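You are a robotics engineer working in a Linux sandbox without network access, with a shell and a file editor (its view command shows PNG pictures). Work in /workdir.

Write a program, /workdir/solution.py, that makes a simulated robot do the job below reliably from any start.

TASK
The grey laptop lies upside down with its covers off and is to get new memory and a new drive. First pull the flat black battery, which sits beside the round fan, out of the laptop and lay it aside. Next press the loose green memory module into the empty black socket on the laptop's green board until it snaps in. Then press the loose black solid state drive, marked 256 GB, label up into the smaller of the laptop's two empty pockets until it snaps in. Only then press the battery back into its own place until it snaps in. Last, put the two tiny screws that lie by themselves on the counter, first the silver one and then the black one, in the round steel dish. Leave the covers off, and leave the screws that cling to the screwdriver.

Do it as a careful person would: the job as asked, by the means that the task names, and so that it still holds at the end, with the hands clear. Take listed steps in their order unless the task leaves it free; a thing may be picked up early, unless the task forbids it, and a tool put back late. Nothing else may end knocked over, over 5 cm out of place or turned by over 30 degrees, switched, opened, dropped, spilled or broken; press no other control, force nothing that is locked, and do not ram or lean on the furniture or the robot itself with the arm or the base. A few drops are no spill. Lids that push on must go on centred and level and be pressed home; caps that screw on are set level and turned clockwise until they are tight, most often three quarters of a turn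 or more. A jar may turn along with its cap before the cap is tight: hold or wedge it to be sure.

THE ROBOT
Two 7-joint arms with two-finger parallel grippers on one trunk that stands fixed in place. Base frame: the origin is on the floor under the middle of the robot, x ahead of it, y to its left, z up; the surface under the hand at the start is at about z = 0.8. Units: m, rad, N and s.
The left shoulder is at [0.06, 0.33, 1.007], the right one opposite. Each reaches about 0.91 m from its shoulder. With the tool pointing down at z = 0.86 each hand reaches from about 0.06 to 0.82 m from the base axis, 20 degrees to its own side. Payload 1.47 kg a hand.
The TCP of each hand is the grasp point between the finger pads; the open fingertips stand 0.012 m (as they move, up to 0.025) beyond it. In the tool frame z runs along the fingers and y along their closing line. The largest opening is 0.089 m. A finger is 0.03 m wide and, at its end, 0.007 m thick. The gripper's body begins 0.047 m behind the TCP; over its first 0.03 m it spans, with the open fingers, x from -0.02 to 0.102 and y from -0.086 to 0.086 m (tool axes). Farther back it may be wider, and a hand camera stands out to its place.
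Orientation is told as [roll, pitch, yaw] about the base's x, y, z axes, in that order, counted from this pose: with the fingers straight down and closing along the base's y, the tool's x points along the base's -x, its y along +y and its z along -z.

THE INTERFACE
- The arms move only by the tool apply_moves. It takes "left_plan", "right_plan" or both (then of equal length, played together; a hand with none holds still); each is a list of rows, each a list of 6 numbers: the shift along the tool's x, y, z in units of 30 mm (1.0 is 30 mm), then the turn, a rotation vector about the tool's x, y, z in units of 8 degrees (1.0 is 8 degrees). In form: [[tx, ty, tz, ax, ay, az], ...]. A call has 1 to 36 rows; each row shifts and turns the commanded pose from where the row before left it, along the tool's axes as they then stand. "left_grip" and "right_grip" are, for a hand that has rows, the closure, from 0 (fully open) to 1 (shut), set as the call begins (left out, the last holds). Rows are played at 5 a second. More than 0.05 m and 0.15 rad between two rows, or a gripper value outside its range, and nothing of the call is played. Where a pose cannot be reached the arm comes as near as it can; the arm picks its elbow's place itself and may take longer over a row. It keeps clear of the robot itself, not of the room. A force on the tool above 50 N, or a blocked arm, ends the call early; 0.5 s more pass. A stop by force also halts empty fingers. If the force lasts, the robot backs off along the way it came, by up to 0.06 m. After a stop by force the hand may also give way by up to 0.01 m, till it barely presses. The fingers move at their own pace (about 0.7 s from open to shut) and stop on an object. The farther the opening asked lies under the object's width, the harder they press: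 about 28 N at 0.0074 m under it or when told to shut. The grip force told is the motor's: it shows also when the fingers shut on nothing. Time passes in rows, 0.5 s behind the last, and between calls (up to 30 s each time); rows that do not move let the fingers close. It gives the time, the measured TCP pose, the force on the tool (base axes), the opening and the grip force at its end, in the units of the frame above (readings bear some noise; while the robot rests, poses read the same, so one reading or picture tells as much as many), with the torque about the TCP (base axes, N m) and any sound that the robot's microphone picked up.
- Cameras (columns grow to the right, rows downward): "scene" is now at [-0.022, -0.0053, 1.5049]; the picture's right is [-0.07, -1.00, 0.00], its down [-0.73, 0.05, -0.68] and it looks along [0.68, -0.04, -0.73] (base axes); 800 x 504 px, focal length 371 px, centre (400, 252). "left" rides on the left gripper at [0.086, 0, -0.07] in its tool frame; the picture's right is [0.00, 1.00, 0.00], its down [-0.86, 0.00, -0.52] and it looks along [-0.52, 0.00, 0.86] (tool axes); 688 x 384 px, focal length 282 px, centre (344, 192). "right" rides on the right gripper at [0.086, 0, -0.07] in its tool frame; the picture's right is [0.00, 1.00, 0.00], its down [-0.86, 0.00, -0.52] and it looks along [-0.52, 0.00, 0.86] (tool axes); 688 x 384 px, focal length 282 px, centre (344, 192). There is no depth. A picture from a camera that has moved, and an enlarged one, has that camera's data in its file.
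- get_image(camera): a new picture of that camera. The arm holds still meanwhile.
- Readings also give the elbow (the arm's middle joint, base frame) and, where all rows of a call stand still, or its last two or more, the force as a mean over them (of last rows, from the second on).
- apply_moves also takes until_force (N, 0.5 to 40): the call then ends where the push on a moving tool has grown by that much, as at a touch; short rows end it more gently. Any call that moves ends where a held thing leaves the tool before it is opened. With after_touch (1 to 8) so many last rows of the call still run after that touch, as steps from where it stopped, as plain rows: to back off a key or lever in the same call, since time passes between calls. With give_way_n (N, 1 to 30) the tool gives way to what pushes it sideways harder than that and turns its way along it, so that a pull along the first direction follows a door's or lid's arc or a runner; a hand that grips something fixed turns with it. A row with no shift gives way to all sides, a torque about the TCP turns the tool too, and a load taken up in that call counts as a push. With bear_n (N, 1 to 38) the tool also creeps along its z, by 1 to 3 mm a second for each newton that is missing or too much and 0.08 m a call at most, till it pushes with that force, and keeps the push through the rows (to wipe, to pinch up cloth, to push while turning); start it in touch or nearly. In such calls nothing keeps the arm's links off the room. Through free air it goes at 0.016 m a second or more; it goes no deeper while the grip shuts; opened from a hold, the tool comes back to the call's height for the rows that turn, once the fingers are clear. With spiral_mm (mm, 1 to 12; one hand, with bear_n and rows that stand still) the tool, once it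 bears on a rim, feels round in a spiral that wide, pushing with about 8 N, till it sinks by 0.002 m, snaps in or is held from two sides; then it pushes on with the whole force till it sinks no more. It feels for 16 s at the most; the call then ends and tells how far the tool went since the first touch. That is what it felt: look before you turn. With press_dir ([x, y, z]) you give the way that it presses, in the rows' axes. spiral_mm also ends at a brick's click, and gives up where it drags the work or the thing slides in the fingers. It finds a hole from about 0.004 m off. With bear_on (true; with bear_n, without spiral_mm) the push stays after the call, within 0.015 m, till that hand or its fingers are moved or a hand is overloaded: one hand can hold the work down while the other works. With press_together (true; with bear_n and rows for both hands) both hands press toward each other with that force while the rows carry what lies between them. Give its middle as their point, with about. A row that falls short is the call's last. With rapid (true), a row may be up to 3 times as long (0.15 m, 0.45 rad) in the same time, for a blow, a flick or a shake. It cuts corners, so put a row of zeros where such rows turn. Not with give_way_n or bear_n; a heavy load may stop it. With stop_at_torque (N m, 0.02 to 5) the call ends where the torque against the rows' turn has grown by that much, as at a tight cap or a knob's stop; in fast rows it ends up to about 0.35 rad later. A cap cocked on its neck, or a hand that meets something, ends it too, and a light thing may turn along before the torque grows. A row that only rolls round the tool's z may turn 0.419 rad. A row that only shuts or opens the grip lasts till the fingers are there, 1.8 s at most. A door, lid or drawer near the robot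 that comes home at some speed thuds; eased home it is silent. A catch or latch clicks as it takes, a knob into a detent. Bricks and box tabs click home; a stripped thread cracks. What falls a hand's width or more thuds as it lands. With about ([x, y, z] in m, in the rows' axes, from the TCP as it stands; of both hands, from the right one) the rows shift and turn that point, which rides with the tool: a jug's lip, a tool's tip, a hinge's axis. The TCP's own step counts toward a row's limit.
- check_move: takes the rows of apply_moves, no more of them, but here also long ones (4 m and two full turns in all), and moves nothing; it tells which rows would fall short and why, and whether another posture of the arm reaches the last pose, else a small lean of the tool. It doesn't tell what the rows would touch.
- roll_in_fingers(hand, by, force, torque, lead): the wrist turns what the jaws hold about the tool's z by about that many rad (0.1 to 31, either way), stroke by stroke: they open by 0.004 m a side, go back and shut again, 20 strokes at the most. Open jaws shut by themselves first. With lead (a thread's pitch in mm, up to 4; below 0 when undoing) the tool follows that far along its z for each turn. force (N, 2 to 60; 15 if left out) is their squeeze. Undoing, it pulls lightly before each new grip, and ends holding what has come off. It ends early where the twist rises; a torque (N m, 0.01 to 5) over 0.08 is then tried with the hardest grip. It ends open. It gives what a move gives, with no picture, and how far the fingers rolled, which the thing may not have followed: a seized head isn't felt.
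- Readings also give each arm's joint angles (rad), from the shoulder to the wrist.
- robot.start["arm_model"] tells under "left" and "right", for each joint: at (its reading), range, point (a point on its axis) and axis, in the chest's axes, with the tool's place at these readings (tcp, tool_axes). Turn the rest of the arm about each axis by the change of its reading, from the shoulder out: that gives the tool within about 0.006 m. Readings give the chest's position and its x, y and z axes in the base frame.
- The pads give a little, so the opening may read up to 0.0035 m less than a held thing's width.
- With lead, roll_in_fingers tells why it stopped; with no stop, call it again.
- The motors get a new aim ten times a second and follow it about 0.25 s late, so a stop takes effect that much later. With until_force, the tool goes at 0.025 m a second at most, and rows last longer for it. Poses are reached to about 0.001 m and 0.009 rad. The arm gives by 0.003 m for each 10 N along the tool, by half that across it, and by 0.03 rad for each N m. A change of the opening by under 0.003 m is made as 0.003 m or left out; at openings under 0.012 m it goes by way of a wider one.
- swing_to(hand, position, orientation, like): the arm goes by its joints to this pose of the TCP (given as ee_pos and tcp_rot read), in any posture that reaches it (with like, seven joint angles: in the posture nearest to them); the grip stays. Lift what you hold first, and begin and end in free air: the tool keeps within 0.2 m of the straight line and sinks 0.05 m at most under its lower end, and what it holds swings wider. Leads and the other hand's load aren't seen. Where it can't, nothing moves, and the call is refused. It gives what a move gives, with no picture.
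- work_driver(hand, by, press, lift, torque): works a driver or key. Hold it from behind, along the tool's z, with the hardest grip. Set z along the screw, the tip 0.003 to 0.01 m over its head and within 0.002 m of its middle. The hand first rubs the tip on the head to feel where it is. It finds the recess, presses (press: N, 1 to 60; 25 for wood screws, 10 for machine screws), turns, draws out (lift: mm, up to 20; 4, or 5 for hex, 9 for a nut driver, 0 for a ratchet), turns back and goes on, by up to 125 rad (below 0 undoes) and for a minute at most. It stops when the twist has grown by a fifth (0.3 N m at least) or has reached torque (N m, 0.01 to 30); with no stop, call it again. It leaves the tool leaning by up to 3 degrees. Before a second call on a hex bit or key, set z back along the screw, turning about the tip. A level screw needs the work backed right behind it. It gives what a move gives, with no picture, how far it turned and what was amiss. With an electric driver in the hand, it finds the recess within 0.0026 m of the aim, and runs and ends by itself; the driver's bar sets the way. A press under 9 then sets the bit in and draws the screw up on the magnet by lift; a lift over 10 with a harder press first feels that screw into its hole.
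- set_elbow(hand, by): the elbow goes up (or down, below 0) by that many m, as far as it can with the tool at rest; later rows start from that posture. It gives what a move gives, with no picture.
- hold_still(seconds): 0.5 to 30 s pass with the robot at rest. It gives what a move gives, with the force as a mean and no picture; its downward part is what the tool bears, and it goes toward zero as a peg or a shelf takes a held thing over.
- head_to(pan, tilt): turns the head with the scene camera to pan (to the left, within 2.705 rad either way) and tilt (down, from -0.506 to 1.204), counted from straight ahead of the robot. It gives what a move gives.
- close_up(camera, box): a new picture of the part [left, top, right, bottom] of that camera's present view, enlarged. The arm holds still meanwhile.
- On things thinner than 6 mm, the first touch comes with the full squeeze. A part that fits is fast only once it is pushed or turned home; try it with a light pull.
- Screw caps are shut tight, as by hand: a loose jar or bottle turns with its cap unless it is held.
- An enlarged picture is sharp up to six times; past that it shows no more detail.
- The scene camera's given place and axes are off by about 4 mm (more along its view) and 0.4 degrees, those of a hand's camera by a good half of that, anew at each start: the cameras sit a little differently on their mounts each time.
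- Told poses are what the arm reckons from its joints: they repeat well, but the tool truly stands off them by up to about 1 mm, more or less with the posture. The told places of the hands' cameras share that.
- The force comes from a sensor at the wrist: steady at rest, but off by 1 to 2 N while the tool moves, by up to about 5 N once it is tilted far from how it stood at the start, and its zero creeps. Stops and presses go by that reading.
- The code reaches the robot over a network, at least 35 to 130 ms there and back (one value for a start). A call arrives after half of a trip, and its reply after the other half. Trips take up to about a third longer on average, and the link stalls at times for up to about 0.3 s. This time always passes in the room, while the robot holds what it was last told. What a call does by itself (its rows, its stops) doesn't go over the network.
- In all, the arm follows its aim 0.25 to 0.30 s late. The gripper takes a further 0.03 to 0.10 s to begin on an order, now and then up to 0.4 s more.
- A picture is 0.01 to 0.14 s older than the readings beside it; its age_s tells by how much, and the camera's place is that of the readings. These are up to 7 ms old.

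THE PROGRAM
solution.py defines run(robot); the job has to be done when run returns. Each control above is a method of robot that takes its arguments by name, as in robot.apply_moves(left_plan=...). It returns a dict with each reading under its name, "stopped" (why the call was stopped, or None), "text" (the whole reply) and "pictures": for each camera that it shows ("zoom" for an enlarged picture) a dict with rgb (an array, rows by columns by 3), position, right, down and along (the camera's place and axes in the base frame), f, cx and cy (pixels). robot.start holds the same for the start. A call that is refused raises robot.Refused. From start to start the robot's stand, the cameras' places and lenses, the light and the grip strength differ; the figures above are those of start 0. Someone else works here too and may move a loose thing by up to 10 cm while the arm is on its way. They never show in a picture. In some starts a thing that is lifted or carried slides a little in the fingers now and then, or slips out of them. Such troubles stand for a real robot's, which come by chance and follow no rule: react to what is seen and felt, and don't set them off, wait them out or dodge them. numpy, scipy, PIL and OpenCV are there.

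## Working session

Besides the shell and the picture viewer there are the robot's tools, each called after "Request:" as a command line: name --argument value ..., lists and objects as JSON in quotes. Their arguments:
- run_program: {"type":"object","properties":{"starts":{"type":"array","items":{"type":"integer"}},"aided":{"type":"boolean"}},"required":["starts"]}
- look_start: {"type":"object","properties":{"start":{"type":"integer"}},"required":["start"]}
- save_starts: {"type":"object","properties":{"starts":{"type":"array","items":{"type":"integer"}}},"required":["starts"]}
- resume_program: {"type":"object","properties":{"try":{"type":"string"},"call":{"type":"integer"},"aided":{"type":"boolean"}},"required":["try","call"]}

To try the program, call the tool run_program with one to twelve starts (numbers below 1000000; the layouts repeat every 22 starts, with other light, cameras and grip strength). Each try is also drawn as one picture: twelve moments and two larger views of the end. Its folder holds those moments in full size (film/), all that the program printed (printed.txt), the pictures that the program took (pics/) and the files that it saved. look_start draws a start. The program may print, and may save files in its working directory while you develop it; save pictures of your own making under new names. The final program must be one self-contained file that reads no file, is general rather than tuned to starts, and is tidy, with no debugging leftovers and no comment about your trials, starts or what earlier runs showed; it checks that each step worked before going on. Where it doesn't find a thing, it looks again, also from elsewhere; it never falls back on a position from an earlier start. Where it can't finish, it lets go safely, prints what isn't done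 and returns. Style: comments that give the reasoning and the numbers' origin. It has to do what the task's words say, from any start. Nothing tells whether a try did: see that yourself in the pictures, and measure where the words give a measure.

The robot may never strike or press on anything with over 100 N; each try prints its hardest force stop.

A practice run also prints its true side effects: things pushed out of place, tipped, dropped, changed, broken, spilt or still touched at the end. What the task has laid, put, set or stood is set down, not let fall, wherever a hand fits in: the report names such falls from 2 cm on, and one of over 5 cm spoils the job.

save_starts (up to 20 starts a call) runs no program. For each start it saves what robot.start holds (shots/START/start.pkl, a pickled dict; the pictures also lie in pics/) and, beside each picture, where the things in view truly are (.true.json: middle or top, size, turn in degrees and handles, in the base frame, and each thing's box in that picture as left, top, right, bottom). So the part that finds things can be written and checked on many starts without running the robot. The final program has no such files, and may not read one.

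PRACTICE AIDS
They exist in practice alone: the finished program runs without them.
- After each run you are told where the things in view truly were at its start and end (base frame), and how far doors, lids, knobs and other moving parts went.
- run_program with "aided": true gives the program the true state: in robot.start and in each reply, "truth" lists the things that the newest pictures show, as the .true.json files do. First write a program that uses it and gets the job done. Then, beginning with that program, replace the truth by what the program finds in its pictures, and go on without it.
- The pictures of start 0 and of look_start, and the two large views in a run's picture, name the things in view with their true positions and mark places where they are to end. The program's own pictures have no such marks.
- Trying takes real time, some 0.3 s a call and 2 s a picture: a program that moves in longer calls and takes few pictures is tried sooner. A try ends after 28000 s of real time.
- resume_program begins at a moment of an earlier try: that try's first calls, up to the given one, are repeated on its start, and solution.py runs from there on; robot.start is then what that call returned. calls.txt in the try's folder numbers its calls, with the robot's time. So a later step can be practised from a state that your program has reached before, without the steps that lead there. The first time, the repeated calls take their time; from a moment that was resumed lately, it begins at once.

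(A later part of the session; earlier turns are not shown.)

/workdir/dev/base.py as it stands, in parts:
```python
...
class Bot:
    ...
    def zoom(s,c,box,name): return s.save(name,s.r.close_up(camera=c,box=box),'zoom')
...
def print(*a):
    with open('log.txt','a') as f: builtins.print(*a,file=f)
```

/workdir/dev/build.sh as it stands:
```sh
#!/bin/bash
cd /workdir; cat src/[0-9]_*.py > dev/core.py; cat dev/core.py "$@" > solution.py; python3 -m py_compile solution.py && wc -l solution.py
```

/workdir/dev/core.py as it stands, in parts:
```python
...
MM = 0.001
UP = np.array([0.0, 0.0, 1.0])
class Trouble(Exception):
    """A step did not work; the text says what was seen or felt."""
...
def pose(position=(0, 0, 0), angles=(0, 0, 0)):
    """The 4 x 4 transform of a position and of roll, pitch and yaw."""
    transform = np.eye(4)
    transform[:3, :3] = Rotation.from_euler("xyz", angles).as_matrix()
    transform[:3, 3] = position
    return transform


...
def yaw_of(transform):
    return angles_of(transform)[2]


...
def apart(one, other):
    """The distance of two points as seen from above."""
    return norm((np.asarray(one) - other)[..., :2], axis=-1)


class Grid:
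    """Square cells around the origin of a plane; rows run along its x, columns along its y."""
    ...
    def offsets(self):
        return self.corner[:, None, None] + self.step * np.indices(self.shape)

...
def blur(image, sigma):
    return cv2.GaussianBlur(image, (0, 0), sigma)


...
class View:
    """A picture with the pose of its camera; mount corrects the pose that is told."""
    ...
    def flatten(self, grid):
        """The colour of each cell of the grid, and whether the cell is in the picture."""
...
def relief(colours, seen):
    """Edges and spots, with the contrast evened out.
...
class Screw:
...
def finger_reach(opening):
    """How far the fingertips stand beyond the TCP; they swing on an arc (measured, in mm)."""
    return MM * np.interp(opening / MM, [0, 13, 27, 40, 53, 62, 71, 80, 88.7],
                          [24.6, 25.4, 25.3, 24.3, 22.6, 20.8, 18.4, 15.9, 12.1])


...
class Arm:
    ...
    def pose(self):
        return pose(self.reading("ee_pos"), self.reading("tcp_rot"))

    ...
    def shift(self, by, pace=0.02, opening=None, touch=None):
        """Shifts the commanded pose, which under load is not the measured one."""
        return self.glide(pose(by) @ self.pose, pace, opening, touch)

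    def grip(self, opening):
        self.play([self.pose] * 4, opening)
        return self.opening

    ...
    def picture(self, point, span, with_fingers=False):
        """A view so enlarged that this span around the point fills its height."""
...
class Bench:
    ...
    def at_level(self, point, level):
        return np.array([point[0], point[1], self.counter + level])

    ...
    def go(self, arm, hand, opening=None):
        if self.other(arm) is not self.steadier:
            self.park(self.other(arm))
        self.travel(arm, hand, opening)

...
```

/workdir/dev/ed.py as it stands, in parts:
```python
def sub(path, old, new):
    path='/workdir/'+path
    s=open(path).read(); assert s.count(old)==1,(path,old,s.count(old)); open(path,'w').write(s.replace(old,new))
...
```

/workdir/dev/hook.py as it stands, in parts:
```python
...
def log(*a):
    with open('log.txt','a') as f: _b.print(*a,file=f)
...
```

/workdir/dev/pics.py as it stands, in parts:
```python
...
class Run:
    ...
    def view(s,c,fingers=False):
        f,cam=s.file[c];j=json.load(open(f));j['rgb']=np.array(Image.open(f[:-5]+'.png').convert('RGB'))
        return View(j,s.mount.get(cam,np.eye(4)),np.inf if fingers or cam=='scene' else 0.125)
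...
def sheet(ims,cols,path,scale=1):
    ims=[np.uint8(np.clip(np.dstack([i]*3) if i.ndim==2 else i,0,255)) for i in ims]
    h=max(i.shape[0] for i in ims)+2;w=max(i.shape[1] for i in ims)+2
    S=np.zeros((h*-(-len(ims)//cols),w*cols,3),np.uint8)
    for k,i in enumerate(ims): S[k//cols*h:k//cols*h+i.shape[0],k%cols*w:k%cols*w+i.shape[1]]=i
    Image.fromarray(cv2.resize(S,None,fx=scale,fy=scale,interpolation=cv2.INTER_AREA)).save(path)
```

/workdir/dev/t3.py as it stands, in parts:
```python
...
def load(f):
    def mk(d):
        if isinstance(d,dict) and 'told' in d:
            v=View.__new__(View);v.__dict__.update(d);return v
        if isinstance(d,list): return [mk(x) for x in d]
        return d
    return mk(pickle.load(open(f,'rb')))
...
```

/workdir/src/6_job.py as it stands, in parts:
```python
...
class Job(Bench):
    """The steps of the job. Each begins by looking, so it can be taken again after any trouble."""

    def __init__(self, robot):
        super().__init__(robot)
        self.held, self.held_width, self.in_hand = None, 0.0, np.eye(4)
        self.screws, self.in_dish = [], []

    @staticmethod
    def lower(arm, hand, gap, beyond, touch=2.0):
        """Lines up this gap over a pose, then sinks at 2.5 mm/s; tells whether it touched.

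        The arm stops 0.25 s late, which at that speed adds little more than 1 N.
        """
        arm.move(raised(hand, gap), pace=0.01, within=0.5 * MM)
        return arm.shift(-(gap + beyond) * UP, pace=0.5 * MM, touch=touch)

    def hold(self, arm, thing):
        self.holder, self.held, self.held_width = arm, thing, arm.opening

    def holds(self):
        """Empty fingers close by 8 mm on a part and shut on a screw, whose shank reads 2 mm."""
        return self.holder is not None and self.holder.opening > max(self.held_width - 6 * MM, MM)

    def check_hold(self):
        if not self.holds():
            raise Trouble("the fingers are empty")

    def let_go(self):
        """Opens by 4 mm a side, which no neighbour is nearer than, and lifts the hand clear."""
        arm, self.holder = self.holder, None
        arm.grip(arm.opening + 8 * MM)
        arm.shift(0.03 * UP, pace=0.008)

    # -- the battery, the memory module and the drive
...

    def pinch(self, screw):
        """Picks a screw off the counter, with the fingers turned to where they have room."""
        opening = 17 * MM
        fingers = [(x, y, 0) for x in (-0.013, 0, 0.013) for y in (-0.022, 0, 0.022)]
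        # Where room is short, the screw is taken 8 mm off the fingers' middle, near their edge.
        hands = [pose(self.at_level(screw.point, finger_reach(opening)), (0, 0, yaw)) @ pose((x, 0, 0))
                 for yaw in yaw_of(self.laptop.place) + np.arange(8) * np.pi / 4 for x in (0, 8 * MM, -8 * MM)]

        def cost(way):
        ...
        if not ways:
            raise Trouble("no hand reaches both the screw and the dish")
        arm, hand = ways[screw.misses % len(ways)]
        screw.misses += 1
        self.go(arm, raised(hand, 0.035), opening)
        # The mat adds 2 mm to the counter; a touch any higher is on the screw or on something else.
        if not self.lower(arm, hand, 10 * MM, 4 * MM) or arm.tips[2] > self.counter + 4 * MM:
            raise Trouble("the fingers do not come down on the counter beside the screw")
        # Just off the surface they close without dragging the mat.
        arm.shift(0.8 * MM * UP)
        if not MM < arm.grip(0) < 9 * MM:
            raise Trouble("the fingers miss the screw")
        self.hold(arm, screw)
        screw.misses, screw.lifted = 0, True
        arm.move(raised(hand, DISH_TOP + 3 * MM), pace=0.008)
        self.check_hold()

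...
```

View /tmp/m.png

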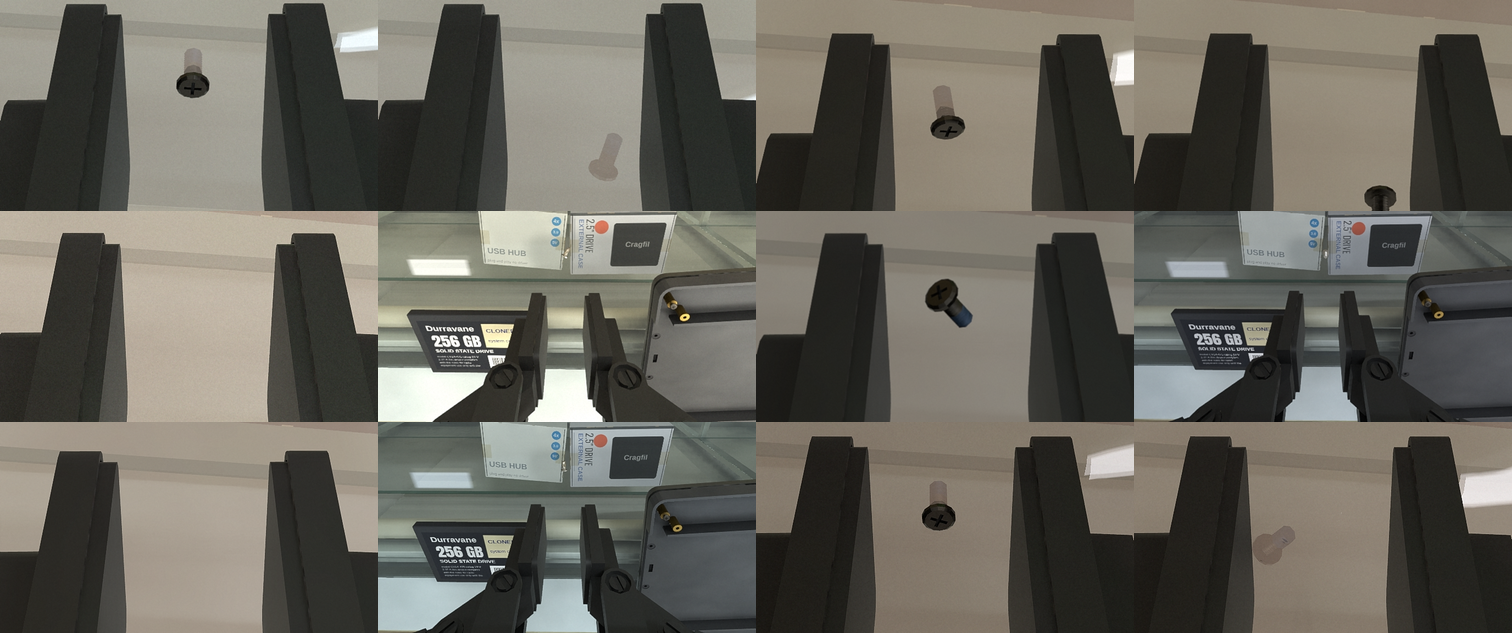

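```bash
cd /workdir && cat > dev/t_mirror.py <<'EOF'
import sys,glob,json
sys.path.insert(0,'dev')
from pics import *
def mirror_line(slopes, step):
    scores = -np.fft.irfft(np.fft.rfft(slopes, 2 * slopes.shape[1], axis=1) ** 2, axis=1).sum((0, 2))
    return (np.argmax(scores) - slopes.shape[1] + 1) / 2 * step, scores.max()/(slopes**2).sum()
def off_middle(view, plane):
    grid = Grid(plane, (0.03, 0.04), 0.1*MM)
    x,y=grid.offsets()
    col,seen=view.flatten(grid)
    slopes = np.gradient(blur(relief(col,seen),1.5), axis=1)
    m,s1 = mirror_line(slopes, grid.step)
    between=(abs(x)<7*MM)&(abs(y-m)<5.5*MM)
    s,s2 = mirror_line((slopes-np.median(slopes,0))*between[...,None], grid.step)
    return m,s,s1,s2,col,grid
ims=[]
fs=sorted(glob.glob('runs/019_*/pics/*zoom.json')+glob.glob('runs/020_*/pics/*zoom.json'))
for f in fs:
    j=json.load(open(f))
    if j['f']<1500: continue
    j['rgb']=np.array(Image.open(f[:-5]+'.png').convert('RGB'));v=View(j)
    # nominal hand from camera
    c=v.told;r,d,a=c[:3,:3].T
    tz=-0.52*d+0.854*a;tx=-0.854*d-0.52*a
    tips=c[:3,3]-0.086*tx+(0.07+0.0254)*tz
    yaw=np.arctan2(-tx[1],-tx[0])
    m,s,s1,s2,col,g=off_middle(v,pose(tips+0.003*UP,(0,0,yaw)))
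    im=np.ascontiguousarray(np.uint8(col[::-1]))
    for val,cc in((m,(255,0,0)),(s,(0,255,0))):
        k=int(round((val-g.corner[1])/g.step));im[::3,k]=cc
    cv2.putText(im,f"{m*1e3:.2f} {s*1e3:.2f} {s1:.2f} {s2:.2f}",(5,20),0,0.7,(255,255,0),2)
    ims.append(im)
print(len(ims));sheet(ims,8,'/tmp/m.png',0.6)
EOF
python3 dev/t_mirror.py
```

```text
39
```

View /tmp/m.png

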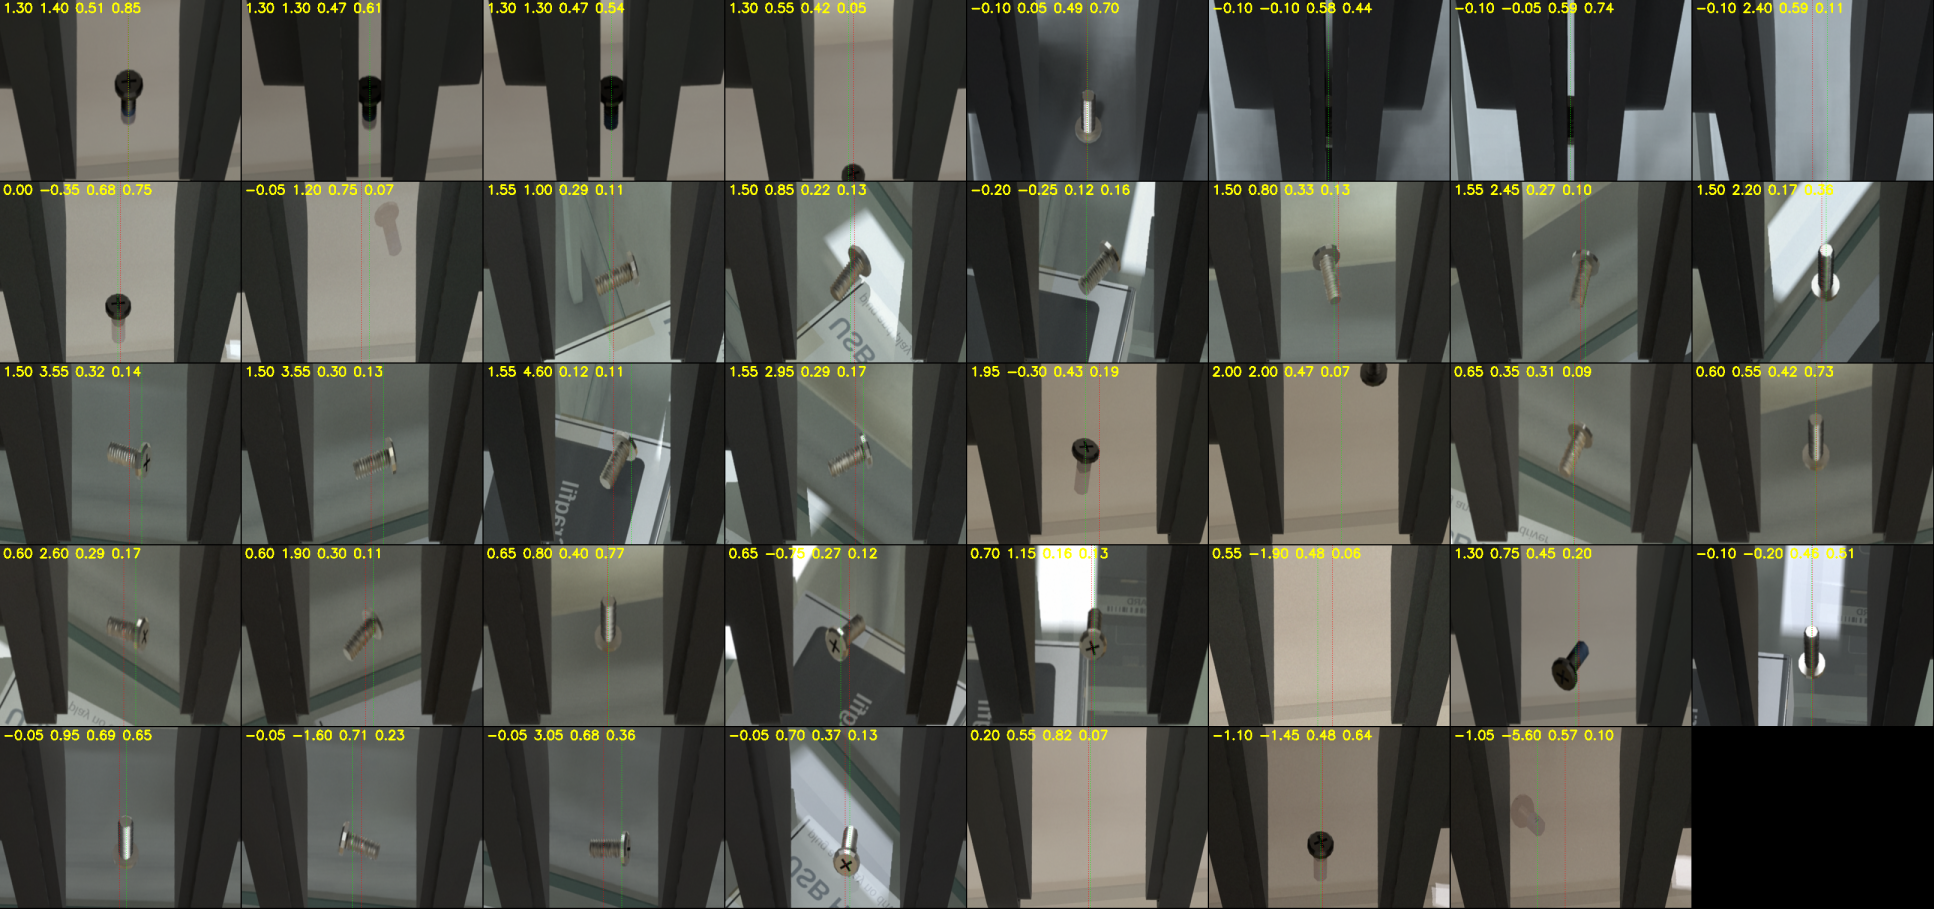

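```bash
cd /workdir && cat dev/ed.py && python3 - <<'EOF'
import sys;sys.path.insert(0,'dev')
from ed import *
with open('src/2_pictures.py','a') as f: f.write('''

def off_middle(view, plane):
    """How far an upright screw stands from midway between the fingers, along the plane's y.

    Both the pair of fingers and the screw are their own mirror images, so this needs no
    calibration and is good to 0.1 mm. A screw that lies mirrors by under 0.3 and gives 0.
    """
    grid = Grid(plane, (0.03, 0.04), 0.1 * MM)
    x, y = grid.offsets()[..., None]
    slopes = np.gradient(blur(relief(*view.flatten(grid)), 1.5), axis=1)

    def mirror_line(image):
        # Each row convolved with itself peaks at twice the column that it mirrors about.
        scores = -np.fft.irfft(np.fft.rfft(image, 2 * image.shape[1], axis=1) ** 2, axis=1).sum((0, 2))
        return grid.corner[1] + grid.step * np.argmax(scores) / 2, scores.max() / (image ** 2).sum()

    middle, _ = mirror_line(slopes * (abs(y) > 4 * MM))
    between = (abs(x) < 7 * MM) & (abs(y - middle) < 5.5 * MM)
    axis, likeness = mirror_line((slopes - np.median(slopes, 0)) * between)
    return axis - middle if likeness > 0.3 else 0.0
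''')
sub('src/6_job.py','''    def pinch(self, screw):''','''    @staticmethod
    def centre_on(arm, screw):
        """Lifts the tips off the counter by 0.8 mm and brings the screw midway between them.

        Touching, they would drag the mat along as they close. And a screw that stands in the
        mat cannot slide: the finger that meets it first would tip it and wedge it under itself.
        """
        plane = pose(screw.point, (0, 0, yaw_of(arm.pose)))
        across = plane[:3, 1]
        view = arm.picture(screw.point, 0.03, with_fingers=True)
        aim = arm.tips + off_middle(view, plane) * across + 0.8 * MM * UP
        for _ in range(12):
            aside, above = (aim - arm.tips) @ across, (aim - arm.tips) @ UP
            if abs(aside) < 0.15 * MM and abs(above) < 0.4 * MM:
                return
            arm.shift(0.7 * (aside * across + above * UP))
        raise Trouble("the fingers do not settle around the screw")

    def pinch(self, screw):''')
sub('src/6_job.py','''        # Just off the surface they close without dragging the mat.
        arm.shift(0.8 * MM * UP)
''','''        self.centre_on(arm, screw)
''')
EOF
cat > dev/tails/pinch3.py <<'EOF'

def screws(reply): return [t for t in reply['truth'] if t['name']=='laptop screw']
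def guarded(f):
    try: f();return ''
    except Trouble as t:
        t=str(t); return 'STOP'+t.split('limit at ')[1].split(' ')[0] if 'limit' in t else t[:30]
def run(robot):
    job=Job(robot);rng=np.random.default_rng(int(np.asarray(robot.start['pictures']['scene']['rgb'],np.int64).sum()))
    lap=[t for t in robot.start['truth'] if t['name']=='laptop'][0]['centre']
    off=np.array(lap)-(0.454,0.027,0.816);off[2]=0
    arm=job.arms[0];p=np.array([.570,-.240,.8035])+off;s=Screw(p,0)
    job.go(arm,pose(p+.06*UP,(0,0,np.pi+.087)),.017)
    for k in range(7):
        side=rng.uniform(-1.5,1.5);tgt=rng.choice([0,3.2]) if k else 0
        hand=pose(job.at_level(p,finger_reach(.017)),(0,0,np.pi+.087))@pose((0,side*MM,0))
        e0=guarded(lambda:job.lower(arm,hand,.006 if k else .01,.004));z0=arm.tips[2];n0=job.link.n
        e0+=guarded(lambda:job.centre_on(arm,s));n=job.link.n-n0;z1=arm.tips[2]
        y=off_middle(arm.picture(p,.03,True),pose(p,(0,0,yaw_of(arm.pose))))
        e1=guarded(lambda:arm.grip(tgt*MM));w=arm.opening;F=arm.force;z=arm.tips[2]
        e2=guarded(lambda:arm.grip(.017))
        y2=off_middle(arm.picture(p,.03,True),pose(p,(0,0,yaw_of(arm.pose))))
        t=[t for t in screws(job.link.readings) if apart(t['centre'],p)<0.1]
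        log(f"R k{k} n{n} y{y*1e3:+.2f}>{y2*1e3:+.2f} z{z0*1e3:.1f} {z1*1e3:.1f} {z*1000:.1f} tgt{tgt} w{w*1000:.1f} Fz{F[2]} {e0},{e1},{e2} -> {t and t[0]['tilt']}")
        if not t or t[0]['tilt']>30: break
        p[:2]=t[0]['centre'][:2];arm.shift(.004*UP)
EOF
dev/build.sh dev/hook.py dev/tails/pinch3.py
```

```text
def sub(path, old, new):
    path='/workdir/'+path
    s=open(path).read(); assert s.count(old)==1,(path,old,s.count(old)); open(path,'w').write(s.replace(old,new))
def between(path, start, end, new):
    path='/workdir/'+path
    s=open(path).read(); assert s.count(start)==1,(start,s.count(start)); i=s.index(start); j=s.index(end,i+1)
    open(path,'w').write(s[:i]+new+s[j:])
1382 solution.py
```

Request:
run_program --starts '[111,112,113,114,115,116,117,118]' --aided true

```text
start 111: the program ran to its end; ended at 132 s after 137 calls; force stops 0; side effects: none; picture: runs/021_start111/film.png
truly, at the start (base frame, m): laptop middle [0.504, 0.027, 0.816], turned -85.0 degrees; steel parts dish middle [0.74, -0.07, 0.822], turned -90.0 degrees; laptop lid middle [0.503, 0.027, 0.805], turned to -0.0 degrees (shut 0.0, open 135.0); cross-head screwdriver middle [0.421, -0.277, 0.81], turned -91.0 degrees; eight gigabyte memory module middle [0.492, -0.252, 0.804], turned -99.0 degrees; laptop battery middle [0.555, -0.011, 0.818], turned -85.0 degrees; cooling fan middle [0.563, -0.102, 0.818], turned to -0.0 degrees (shut 0.0, open 360.0); swivel cap middle [0.419, -0.397, 0.81], turned to 0.0 degrees (shut 0.0, open 360.0); solid state drive middle [0.54, 0.34, 0.803], turned -90.0 degrees
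truly, at the end (base frame, m): laptop middle [0.504, 0.027, 0.816], turned -85.0 degrees; steel parts dish middle [0.74, -0.07, 0.822], turned -90.0 degrees; laptop screw middle [0.624, -0.243, 0.804], turned 51.0 degrees; rear right corner screw middle [0.624, -0.128, 0.822], turned -18.0 degrees; eight gigabyte memory module middle [0.492, -0.252, 0.804], turned -99.0 degrees; cooling fan middle [0.563, -0.102, 0.818], turned to -0.0 degrees (shut 0.0, open 360.0); cooling pad box middle [0.65, -0.27, 0.645], turned -91.0 degrees; cross-head screwdriver middle [0.421, -0.277, 0.81], turned -91.0 degrees; laptop battery middle [0.555, -0.011, 0.818], turned -85.0 degrees; swivel cap middle [0.419, -0.397, 0.81], turned to 0.0 degrees (shut 0.0, open 360.0); anti-slip mat middle [0.557, -0.489, 0.801], its own corners [[0.417, 0.073, 0.801], [0.399, -1.047, 0.801], [0.697, -1.051, 0.801], [0.715, 0.069, 0.801]], 100% lying open; adapter box middle [0.7, -0.08, 0.64], turned -87.0 degrees; laptop lid middle [0.503, 0.027, 0.805], turned to -0.0 degrees (shut 0.0, open 135.0); mouse box middle [0.64, -0.51, 0.635], turned -89.0 degrees; adapter box middle [0.748, 0.055, 0.655], turned -92.0 degrees; solid state drive middle [0.54, 0.34, 0.803], turned -90.0 degrees
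truly, parts that move: laptop lid turns from 0 (shut) to 135 (open) degrees: -0 at the start, -0 to -0 on the way, -0 at the end; cooling fan turns from 0 (shut) to 360 (open) degrees: -0 at the start, -0 to -0 on the way, -0 at the end; swivel cap turns from 0 (shut) to 360 (open) degrees: 0 at the start, 0 to 0 on the way, 0 at the end; disc tray slides from 0 (shut) to 115 (open) mm: 0 at the start, 0 to 0 on the way, 0 at the end

start 112: the program ran to its end; ended at 120 s after 107 calls; force stops 0; side effects: laptop screw was let fall 3 cm into its place; picture: runs/021_start112/film.png
truly, at the start (base frame, m): laptop middle [0.504, -0.023, 0.816], turned -85.0 degrees; steel parts dish middle [0.74, -0.12, 0.822], turned -90.0 degrees; cooling fan middle [0.563, -0.152, 0.818], turned to -0.0 degrees (shut 0.0, open 360.0); laptop lid middle [0.503, -0.023, 0.805], turned to -0.0 degrees (shut 0.0, open 135.0); laptop battery middle [0.555, -0.061, 0.818], turned -85.0 degrees; eight gigabyte memory module middle [0.492, -0.302, 0.804], turned -99.0 degrees; cross-head screwdriver middle [0.421, -0.327, 0.81], turned -91.0 degrees; solid state drive middle [0.54, 0.29, 0.803], turned -90.0 degrees; swivel cap middle [0.419, -0.447, 0.81], turned to 0.0 degrees (shut 0.0, open 360.0)
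truly, at the end (base frame, m): laptop middle [0.504, -0.023, 0.816], turned -85.0 degrees; steel parts dish middle [0.74, -0.12, 0.822], turned -90.0 degrees; laptop screw middle [0.662, -0.314, 0.804], turned -175.0 degrees; rear right corner screw middle [0.624, -0.178, 0.822], turned -18.0 degrees; eight gigabyte memory module middle [0.492, -0.302, 0.804], turned -99.0 degrees; cooling fan middle [0.563, -0.152, 0.818], turned to 0.0 degrees (shut 0.0, open 360.0); cooling pad box middle [0.65, -0.32, 0.645], turned -91.0 degrees; cross-head screwdriver middle [0.421, -0.327, 0.81], turned -91.0 degrees; laptop battery middle [0.555, -0.061, 0.818], turned -85.0 degrees; swivel cap middle [0.419, -0.447, 0.81], turned to 0.0 degrees (shut 0.0, open 360.0); anti-slip mat middle [0.557, -0.539, 0.801], its own corners [[0.417, 0.023, 0.801], [0.399, -1.097, 0.801], [0.697, -1.101, 0.801], [0.715, 0.018, 0.801]], 100% lying open; adapter box middle [0.7, -0.13, 0.64], turned -87.0 degrees; eject pin middle [0.448, 0.632, 0.8], turned -55.0 degrees; laptop lid middle [0.503, -0.023, 0.805], turned to -0.0 degrees (shut 0.0, open 135.0); mouse box middle [0.64, -0.56, 0.635], turned -89.0 degrees; adapter box middle [0.748, 0.005, 0.655], turned -92.0 degrees
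truly, parts that move: cooling fan turns from 0 (shut) to 360 (open) degrees: -0 at the start, -0 to -0 on the way, 0 at the end; laptop lid turns from 0 (shut) to 135 (open) degrees: -0 at the start, -0 to -0 on the way, -0 at the end; swivel cap turns from 0 (shut) to 360 (open) degrees: 0 at the start, 0 to 0 on the way, 0 at the end; disc tray slides from 0 (shut) to 115 (open) mm: 0 at the start, 0 to 0 on the way, 0 at the end

start 113: the program ran to its end; ended at 148 s after 142 calls; force stops 0; side effects: none; picture: runs/021_start113/film.png
truly, at the start (base frame, m): laptop middle [0.454, 0.027, 0.816], turned -85.0 degrees; steel parts dish middle [0.69, -0.07, 0.822], turned -90.0 degrees; cooling fan middle [0.513, -0.102, 0.818], turned to -0.0 degrees (shut 0.0, open 360.0); laptop lid middle [0.453, 0.027, 0.805], turned to -0.0 degrees (shut 0.0, open 135.0); eight gigabyte memory module middle [0.442, -0.252, 0.804], turned -99.0 degrees; laptop battery middle [0.505, -0.011, 0.818], turned -85.0 degrees; cross-head screwdriver middle [0.371, -0.277, 0.81], turned -91.0 degrees; solid state drive middle [0.49, 0.34, 0.803], turned -90.0 degrees; swivel cap middle [0.369, -0.397, 0.81], turned to 0.0 degrees (shut 0.0, open 360.0)
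truly, at the end (base frame, m): laptop middle [0.454, 0.027, 0.816], turned -85.0 degrees; steel parts dish middle [0.69, -0.07, 0.822], turned -90.0 degrees; laptop screw middle [0.571, -0.241, 0.804], turned -94.0 degrees; rear right corner screw middle [0.574, -0.128, 0.822], turned -18.0 degrees; eight gigabyte memory module middle [0.442, -0.252, 0.804], turned -99.0 degrees; cooling fan middle [0.513, -0.102, 0.818], turned to -0.0 degrees (shut 0.0, open 360.0); cooling pad box middle [0.6, -0.27, 0.645], turned -91.0 degrees; cross-head screwdriver middle [0.371, -0.277, 0.81], turned -91.0 degrees; laptop battery middle [0.505, -0.011, 0.818], turned -85.0 degrees; swivel cap middle [0.369, -0.397, 0.81], turned to 0.0 degrees (shut 0.0, open 360.0); anti-slip mat middle [0.507, -0.489, 0.801], its own corners [[0.367, 0.073, 0.801], [0.349, -1.047, 0.801], [0.647, -1.051, 0.801], [0.665, 0.068, 0.801]], 100% lying open; adapter box middle [0.65, -0.08, 0.64], turned -87.0 degrees; laptop lid middle [0.453, 0.027, 0.805], turned to -0.0 degrees (shut 0.0, open 135.0); mouse box middle [0.59, -0.51, 0.635], turned -89.0 degrees; solid state drive middle [0.49, 0.34, 0.803], turned -90.0 degrees; adapter box middle [0.698, 0.055, 0.655], turned -92.0 degrees
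truly, parts that move: cooling fan turns from 0 (shut) to 360 (open) degrees: -0 at the start, -0 to -0 on the way, -0 at the end; laptop lid turns from 0 (shut) to 135 (open) degrees: -0 at the start, -0 to -0 on the way, -0 at the end; swivel cap turns from 0 (shut) to 360 (open) degrees: 0 at the start, 0 to 0 on the way, 0 at the end; disc tray slides from 0 (shut) to 115 (open) mm: 0 at the start, 0 to 0 on the way, 0 at the end

start 114: the program ran to its end; ended at 43 s after 37 calls; force stops 1, the hardest at 142 N; side effects: none; picture: runs/021_start114/film.png
truly, at the start (base frame, m): laptop middle [0.504, 0.027, 0.816], turned -85.0 degrees; steel parts dish middle [0.74, -0.07, 0.822], turned -90.0 degrees; laptop lid middle [0.503, 0.027, 0.805], turned to -0.0 degrees (shut 0.0, open 135.0); cooling fan middle [0.563, -0.102, 0.818], turned to -0.0 degrees (shut 0.0, open 360.0); eight gigabyte memory module middle [0.492, -0.252, 0.804], turned -99.0 degrees; cross-head screwdriver middle [0.421, -0.277, 0.81], turned -91.0 degrees; laptop battery middle [0.555, -0.011, 0.818], turned -85.0 degrees; solid state drive middle [0.54, 0.34, 0.803], turned -90.0 degrees; swivel cap middle [0.419, -0.397, 0.81], turned to 0.0 degrees (shut 0.0, open 360.0)
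truly, at the end (base frame, m): laptop middle [0.504, 0.027, 0.816], turned -85.0 degrees; steel parts dish middle [0.74, -0.07, 0.822], turned -90.0 degrees; laptop screw middle [0.619, -0.243, 0.804], turned -17.0 degrees; rear right corner screw middle [0.624, -0.128, 0.822], turned -18.0 degrees; eight gigabyte memory module middle [0.493, -0.252, 0.804], turned -99.0 degrees; cooling fan middle [0.563, -0.102, 0.818], turned to -0.0 degrees (shut 0.0, open 360.0); cooling pad box middle [0.65, -0.27, 0.645], turned -91.0 degrees; cross-head screwdriver middle [0.421, -0.277, 0.81], turned -91.0 degrees; laptop battery middle [0.555, -0.011, 0.818], turned -85.0 degrees; swivel cap middle [0.419, -0.397, 0.81], turned to 0.0 degrees (shut 0.0, open 360.0); anti-slip mat middle [0.557, -0.489, 0.801], its own corners [[0.417, 0.073, 0.801], [0.399, -1.046, 0.801], [0.697, -1.051, 0.801], [0.715, 0.068, 0.801]], 100% lying open; adapter box middle [0.7, -0.08, 0.64], turned -87.0 degrees; laptop lid middle [0.503, 0.027, 0.805], turned to -0.0 degrees (shut 0.0, open 135.0); mouse box middle [0.64, -0.51, 0.635], turned -89.0 degrees; adapter box middle [0.748, 0.055, 0.655], turned -92.0 degrees; solid state drive middle [0.54, 0.34, 0.803], turned -90.0 degrees
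truly, parts that move: laptop lid turns from 0 (shut) to 135 (open) degrees: -0 at the start, -0 to -0 on the way, -0 at the end; cooling fan turns from 0 (shut) to 360 (open) degrees: -0 at the start, -0 to -0 on the way, -0 at the end; swivel cap turns from 0 (shut) to 360 (open) degrees: 0 at the start, 0 to 0 on the way, 0 at the end; disc tray slides from 0 (shut) to 115 (open) mm: 0 at the start, 0 to 0 on the way, 0 at the end

start 115: the program ran to its end; ended at 119 s after 122 calls; force stops 0; side effects: none; picture: runs/021_start115/film.png
truly, at the start (base frame, m): laptop middle [0.504, -0.023, 0.816], turned -85.0 degrees; steel parts dish middle [0.74, -0.12, 0.822], turned -90.0 degrees; eight gigabyte memory module middle [0.492, -0.302, 0.804], turned -99.0 degrees; cross-head screwdriver middle [0.421, -0.327, 0.81], turned -91.0 degrees; cooling fan middle [0.563, -0.152, 0.818], turned to -0.0 degrees (shut 0.0, open 360.0); laptop battery middle [0.555, -0.061, 0.818], turned -85.0 degrees; laptop lid middle [0.503, -0.023, 0.805], turned to -0.0 degrees (shut 0.0, open 135.0); swivel cap middle [0.419, -0.447, 0.81], turned to 0.0 degrees (shut 0.0, open 360.0); solid state drive middle [0.54, 0.29, 0.803], turned -90.0 degrees
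truly, at the end (base frame, m): laptop middle [0.504, -0.023, 0.816], turned -85.0 degrees; steel parts dish middle [0.74, -0.12, 0.822], turned -90.0 degrees; laptop screw middle [0.62, -0.289, 0.804], turned -90.0 degrees; rear right corner screw middle [0.624, -0.178, 0.822], turned -18.0 degrees; eight gigabyte memory module middle [0.492, -0.302, 0.804], turned -99.0 degrees; cooling fan middle [0.563, -0.152, 0.818], turned to -0.0 degrees (shut 0.0, open 360.0); cooling pad box middle [0.65, -0.32, 0.645], turned -91.0 degrees; cross-head screwdriver middle [0.421, -0.327, 0.81], turned -91.0 degrees; laptop battery middle [0.555, -0.061, 0.818], turned -85.0 degrees; anti-slip mat middle [0.557, -0.539, 0.801], its own corners [[0.417, 0.023, 0.801], [0.399, -1.097, 0.801], [0.697, -1.101, 0.801], [0.715, 0.018, 0.801]], 100% lying open; eject pin middle [0.448, 0.632, 0.8], turned -55.0 degrees; adapter box middle [0.7, -0.13, 0.64], turned -87.0 degrees; laptop lid middle [0.503, -0.023, 0.805], turned to -0.0 degrees (shut 0.0, open 135.0); mouse box middle [0.64, -0.56, 0.635], turned -89.0 degrees; adapter box middle [0.748, 0.005, 0.655], turned -92.0 degrees; solid state drive middle [0.54, 0.29, 0.803], turned -90.0 degrees
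truly, parts that move: cooling fan turns from 0 (shut) to 360 (open) degrees: -0 at the start, -0 to -0 on the way, -0 at the end; laptop lid turns from 0 (shut) to 135 (open) degrees: -0 at the start, -0 to -0 on the way, -0 at the end; swivel cap turns from 0 (shut) to 360 (open) degrees: 0 at the start, 0 to 0 on the way, 0 at the end; disc tray slides from 0 (shut) to 115 (open) mm: 0 at the start, 0 to 0 on the way, 0 at the end

start 116: the program ran to its end; ended at 47 s after 40 calls; force stops 0; side effects: mat is still touched; picture: runs/021_start116/film.png
truly, at the start (base frame, m): laptop middle [0.454, 0.027, 0.816], turned -85.0 degrees; steel parts dish middle [0.69, -0.07, 0.822], turned -90.0 degrees; eight gigabyte memory module middle [0.442, -0.252, 0.804], turned -99.0 degrees; cross-head screwdriver middle [0.371, -0.277, 0.81], turned -91.0 degrees; cooling fan middle [0.513, -0.102, 0.818], turned to -0.0 degrees (shut 0.0, open 360.0); swivel cap middle [0.369, -0.397, 0.81], turned to 0.0 degrees (shut 0.0, open 360.0); laptop battery middle [0.505, -0.011, 0.818], turned -85.0 degrees; laptop lid middle [0.453, 0.027, 0.805], turned to -0.0 degrees (shut 0.0, open 135.0); solid state drive middle [0.49, 0.34, 0.803], turned -90.0 degrees; anti-slip mat middle [0.507, -0.489, 0.801], its own corners [[0.367, 0.073, 0.801], [0.349, -1.047, 0.801], [0.647, -1.051, 0.801], [0.665, 0.068, 0.801]], 100% lying open
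truly, at the end (base frame, m): laptop middle [0.454, 0.027, 0.816], turned -85.0 degrees; steel parts dish middle [0.69, -0.07, 0.822], turned -90.0 degrees; laptop screw middle [0.589, -0.235, 0.802], turned -110.0 degrees; rear right corner screw middle [0.574, -0.128, 0.822], turned -18.0 degrees; eight gigabyte memory module middle [0.442, -0.252, 0.804], turned -99.0 degrees; cooling fan middle [0.513, -0.102, 0.818], turned to -0.0 degrees (shut 0.0, open 360.0); cooling pad box middle [0.6, -0.27, 0.645], turned -91.0 degrees; cross-head screwdriver middle [0.371, -0.277, 0.81], turned -91.0 degrees; laptop battery middle [0.505, -0.011, 0.818], turned -85.0 degrees; eject pin middle [0.398, 0.682, 0.8], turned -55.0 degrees; adapter box middle [0.65, -0.08, 0.64], turned -87.0 degrees; anti-slip mat middle [0.507, -0.489, 0.801], its own corners [[0.367, 0.073, 0.801], [0.349, -1.047, 0.801], [0.647, -1.051, 0.801], [0.665, 0.068, 0.801]], 100% lying open; laptop lid middle [0.453, 0.027, 0.805], turned to -0.0 degrees (shut 0.0, open 135.0); mouse box middle [0.59, -0.51, 0.635], turned -89.0 degrees; solid state drive middle [0.49, 0.34, 0.803], turned -90.0 degrees; adapter box middle [0.698, 0.055, 0.655], turned -92.0 degrees
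truly, parts that move: cooling fan turns from 0 (shut) to 360 (open) degrees: -0 at the start, -0 to -0 on the way, -0 at the end; swivel cap turns from 0 (shut) to 360 (open) degrees: 0 at the start, 0 to 0 on the way, 0 at the end; laptop lid turns from 0 (shut) to 135 (open) degrees: -0 at the start, -0 to -0 on the way, -0 at the end; disc tray slides from 0 (shut) to 115 (open) mm: 0 at the start, 0 to 0 on the way, 0 at the end

start 117: the program ran to its end; ended at 122 s after 120 calls; force stops 1, the hardest at 105 N; side effects: none; picture: runs/021_start117/film.png
truly, at the start (base frame, m): laptop middle [0.504, 0.027, 0.816], turned -85.0 degrees; steel parts dish middle [0.74, -0.07, 0.822], turned -90.0 degrees; laptop lid middle [0.503, 0.027, 0.805], turned to -0.0 degrees (shut 0.0, open 135.0); cooling fan middle [0.563, -0.102, 0.818], turned to -0.0 degrees (shut 0.0, open 360.0); eight gigabyte memory module middle [0.492, -0.252, 0.804], turned -99.0 degrees; cross-head screwdriver middle [0.421, -0.277, 0.81], turned -91.0 degrees; laptop battery middle [0.555, -0.011, 0.818], turned -85.0 degrees; solid state drive middle [0.54, 0.34, 0.803], turned -90.0 degrees; swivel cap middle [0.419, -0.397, 0.81], turned to 0.0 degrees (shut 0.0, open 360.0)
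truly, at the end (base frame, m): laptop middle [0.504, 0.027, 0.816], turned -85.0 degrees; steel parts dish middle [0.74, -0.07, 0.822], turned -90.0 degrees; laptop screw middle [0.614, -0.237, 0.815], turned 126.0 degrees; rear right corner screw middle [0.624, -0.128, 0.822], turned -18.0 degrees; eight gigabyte memory module middle [0.493, -0.252, 0.804], turned -99.0 degrees; cooling fan middle [0.563, -0.102, 0.818], turned to -0.0 degrees (shut 0.0, open 360.0); cooling pad box middle [0.65, -0.27, 0.645], turned -91.0 degrees; cross-head screwdriver middle [0.421, -0.277, 0.81], turned -91.0 degrees; laptop battery middle [0.555, -0.011, 0.818], turned -85.0 degrees; swivel cap middle [0.419, -0.397, 0.81], turned to 0.0 degrees (shut 0.0, open 360.0); adapter box middle [0.7, -0.08, 0.64], turned -87.0 degrees; anti-slip mat middle [0.557, -0.489, 0.801], its own corners [[0.417, 0.073, 0.801], [0.399, -1.047, 0.801], [0.697, -1.051, 0.801], [0.715, 0.068, 0.801]], 100% lying open; laptop lid middle [0.503, 0.027, 0.805], turned to -0.0 degrees (shut 0.0, open 135.0); mouse box middle [0.64, -0.51, 0.635], turned -89.0 degrees; adapter box middle [0.748, 0.055, 0.655], turned -92.0 degrees; solid state drive middle [0.54, 0.34, 0.803], turned -90.0 degrees
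truly, parts that move: laptop lid turns from 0 (shut) to 135 (open) degrees: -0 at the start, -0 to -0 on the way, -0 at the end; cooling fan turns from 0 (shut) to 360 (open) degrees: -0 at the start, -0 to -0 on the way, -0 at the end; swivel cap turns from 0 (shut) to 360 (open) degrees: 0 at the start, 0 to 0 on the way, 0 at the end; disc tray slides from 0 (shut) to 115 (open) mm: 0 at the start, 0 to 0 on the way, 0 at the end

start 118: the program ran to its end; ended at 137 s after 134 calls; force stops 0; side effects: none; picture: runs/021_start118/film.png
truly, at the start (base frame, m): laptop middle [0.504, -0.023, 0.816], turned -85.0 degrees; steel parts dish middle [0.74, -0.12, 0.822], turned -90.0 degrees; eight gigabyte memory module middle [0.492, -0.302, 0.804], turned -99.0 degrees; cooling fan middle [0.563, -0.152, 0.818], turned to -0.0 degrees (shut 0.0, open 360.0); cross-head screwdriver middle [0.421, -0.327, 0.81], turned -91.0 degrees; laptop battery middle [0.555, -0.061, 0.818], turned -85.0 degrees; laptop lid middle [0.503, -0.023, 0.805], turned to -0.0 degrees (shut 0.0, open 135.0); swivel cap middle [0.419, -0.447, 0.81], turned to 0.0 degrees (shut 0.0, open 360.0); solid state drive middle [0.54, 0.29, 0.803], turned -90.0 degrees
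truly, at the end (base frame, m): laptop middle [0.504, -0.023, 0.816], turned -85.0 degrees; steel parts dish middle [0.74, -0.12, 0.822], turned -90.0 degrees; laptop screw middle [0.62, -0.29, 0.803], turned -90.0 degrees; rear right corner screw middle [0.624, -0.178, 0.822], turned -18.0 degrees; eight gigabyte memory module middle [0.492, -0.302, 0.804], turned -99.0 degrees; cooling fan middle [0.563, -0.152, 0.818], turned to -0.0 degrees (shut 0.0, open 360.0); cooling pad box middle [0.65, -0.32, 0.645], turned -91.0 degrees; cross-head screwdriver middle [0.421, -0.327, 0.81], turned -91.0 degrees; laptop battery middle [0.555, -0.061, 0.818], turned -85.0 degrees; anti-slip mat middle [0.557, -0.539, 0.801], its own corners [[0.417, 0.023, 0.801], [0.399, -1.097, 0.801], [0.697, -1.101, 0.801], [0.715, 0.018, 0.801]], 100% lying open; eject pin middle [0.448, 0.632, 0.8], turned -55.0 degrees; adapter box middle [0.7, -0.13, 0.64], turned -87.0 degrees; laptop lid middle [0.503, -0.023, 0.805], turned to -0.0 degrees (shut 0.0, open 135.0); mouse box middle [0.64, -0.56, 0.635], turned -89.0 degrees; adapter box middle [0.748, 0.005, 0.655], turned -92.0 degrees; solid state drive middle [0.54, 0.29, 0.803], turned -90.0 degrees
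truly, parts that move: cooling fan turns from 0 (shut) to 360 (open) degrees: -0 at the start, -0 to -0 on the way, -0 at the end; laptop lid turns from 0 (shut) to 135 (open) degrees: -0 at the start, -0 to -0 on the way, -0 at the end; swivel cap turns from 0 (shut) to 360 (open) degrees: 0 at the start, 0 to 0 on the way, 0 at the end; disc tray slides from 0 (shut) to 115 (open) mm: 0 at the start, 0 to 0 on the way, 0 at the end
```

```bash
cd /workdir; for d in runs/021_*; do echo $d; grep -h "^R " $d/log.txt; done
```

```text
runs/021_start111
R k0 n13 y+0.05>+0.00 z801.8 802.2 802.7 tgt0 w4.4 Fz0.1 the fingers do not settle arou,, -> 1
R k1 n13 y+0.10>+0.05 z801.9 803.4 803.8 tgt3.2 w4.4 Fz0.1 the fingers do not settle arou,, -> 0
R k2 n7 y+0.10>-0.60 z801.8 802.8 803.2 tgt0.0 w4.4 Fz0.1 ,, -> 3
R k3 n11 y-0.05>+0.05 z802.0 803.1 803.7 tgt3.2 w4.4 Fz0.0 ,, -> 4
R k4 n3 y+0.15>+0.15 z802.0 802.8 803.3 tgt0.0 w4.4 Fz0.2 ,, -> 1
R k5 n13 y+0.40>-0.10 z802.0 802.1 802.6 tgt3.2 w4.4 Fz0.2 the fingers do not settle arou,, -> 2
R k6 n8 y+0.35>+0.00 z801.8 803.0 803.6 tgt3.2 w4.4 Fz-0.3 ,, -> 80
runs/021_start112
R k0 n13 y+0.55>+0.05 z801.8 803.4 803.8 tgt0 w4.3 Fz0.2 the fingers do not settle arou,, -> 2
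R k1 n2 y+0.00>-0.10 z801.5 801.9 802.4 tgt3.2 w4.3 Fz0.3 ,, -> 0
R k2 n13 y-0.70>+0.35 z801.7 801.8 802.4 tgt0.0 w4.3 Fz0.4 the fingers do not settle arou,, -> 2
R k3 n10 y-0.15>-0.10 z801.8 802.4 803.1 tgt3.2 w4.3 Fz0.1 ,, -> 1
R k4 n3 y-0.20>-0.05 z801.7 802.7 803.3 tgt0.0 w4.3 Fz0.0 ,, -> 8
R k5 n13 y-0.80>+0.00 z801.7 802.9 803.3 tgt0.0 w4.3 Fz0.2 the fingers do not settle arou,, -> []
runs/021_start113
R k0 n4 y-0.50>-0.15 z802.3 803.3 803.8 tgt0 w4.6 Fz0.1 ,, -> 1
R k1 n13 y-0.50>+0.25 z802.3 803.6 803.1 tgt0.0 w4.6 Fz0.6 the fingers do not settle arou,, -> 5
R k2 n8 y-0.05>+0.05 z802.3 803.3 802.8 tgt3.2 w4.6 Fz0.1 ,, -> 1
R k3 n13 y-0.65>+0.15 z802.3 802.3 802.8 tgt0.0 w4.6 Fz0.3 the fingers do not settle arou,, -> 4
R k4 n13 y-0.20>-0.15 z802.2 803.5 804.0 tgt0.0 w4.6 Fz-0.1 the fingers do not settle arou,, -> 0
R k5 n13 y+0.55>+0.00 z802.1 802.6 803.9 tgt0.0 w4.6 Fz0.3 the fingers do not settle arou,, -> 1
R k6 n13 y-0.50>+0.15 z802.1 803.6 804.1 tgt3.2 w4.6 Fz-0.1 the fingers do not settle arou,, -> 12
runs/021_start114
R k0 n13 y+0.20>+0.10 z802.2 803.4 803.9 tgt0 w4.4 Fz0.1 the fingers do not settle arou,, -> 1
R k1 n3 y+0.00>+0.00 z802.2 803.1 805.2 tgt3.2 w4.4 Fz2.4 ,,STOP142 -> 81
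runs/021_start115
R k0 n13 y-0.15>+0.00 z802.0 802.6 803.1 tgt0 w4.3 Fz0.1 the fingers do not settle arou,, -> 1
R k1 n3 y+0.00>+0.00 z802.2 803.2 803.8 tgt3.2 w4.3 Fz0.1 ,, -> 0
R k2 n3 y+0.00>-0.05 z802.0 803.0 803.5 tgt3.2 w4.3 Fz-0.1 ,, -> 1
R k3 n13 y+0.25>+0.00 z802.2 803.1 803.6 tgt3.2 w4.3 Fz0.0 the fingers do not settle arou,, -> 7
R k4 n13 y-0.10>+0.00 z802.2 802.3 802.8 tgt0.0 w4.3 Fz0.1 the fingers do not settle arou,, -> 0
R k5 n3 y+0.00>-0.05 z802.0 803.0 803.6 tgt0.0 w4.3 Fz0.1 ,, -> 2
R k6 n8 y+0.25>+0.00 z802.0 803.1 803.6 tgt3.2 w4.3 Fz-0.1 ,, -> 4
runs/021_start116
R k0 n13 y-0.65>-0.70 z802.1 803.4 803.9 tgt0 w4.4 Fz0.0 the fingers do not settle arou,, -> 2
R k1 n6 y+0.00>+0.00 z803.2 803.7 804.4 tgt3.2 w4.0 Fz0.5 ,, -> 80
runs/021_start117
R k0 n4 y-0.20>-0.05 z802.0 803.1 803.6 tgt0 w4.4 Fz0.0 ,, -> 0
R k1 n4 y-0.40>-0.20 z802.1 803.3 803.8 tgt0.0 w4.4 Fz0.0 ,, -> 2
R k2 n13 y+0.40>-0.05 z802.2 803.0 803.5 tgt0.0 w4.4 Fz0.1 the fingers do not settle arou,, -> 2
R k3 n2 y-0.10>-0.40 z802.0 802.4 802.9 tgt0.0 w4.4 Fz-0.1 ,, -> 3
R k4 n13 y+0.65>-0.20 z802.0 802.3 802.8 tgt0.0 w4.4 Fz-0.1 the fingers do not settle arou,, -> 1
R k5 n13 y+0.30>+0.00 z802.0 803.2 803.7 tgt3.2 w4.4 Fz0.2 the fingers do not settle arou,, -> 8
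R k6 n3 y+0.15>+0.00 z802.1 803.1 803.7 tgt3.2 w4.4 Fz0.2 ,,STOP105 -> []
runs/021_start118
R k0 n3 y+0.40>+0.10 z801.8 802.8 803.4 tgt0 w4.4 Fz0.1 ,, -> 1
R k1 n13 y-0.75>+0.00 z801.7 802.0 802.5 tgt0.0 w4.4 Fz-0.2 the fingers do not settle arou,, -> 0
R k2 n6 y-0.25>-0.05 z801.7 802.4 802.9 tgt0.0 w4.4 Fz-0.1 ,, -> 1
R k3 n8 y-0.10>+0.15 z801.6 802.2 802.7 tgt3.2 w4.4 Fz-0.1 ,, -> 1
R k4 n13 y-0.75>+0.00 z801.7 802.8 803.4 tgt0.0 w4.4 Fz0.2 the fingers do not settle arou,, -> 6
R k5 n13 y-0.70>+0.00 z801.8 802.8 803.3 tgt3.2 w4.4 Fz-0.3 the fingers do not settle arou,, -> 6
R k6 n13 y+0.40>-0.05 z801.6 801.8 802.2 tgt3.2 w4.4 Fz-0.3 the fingers do not settle arou,, -> 2
```

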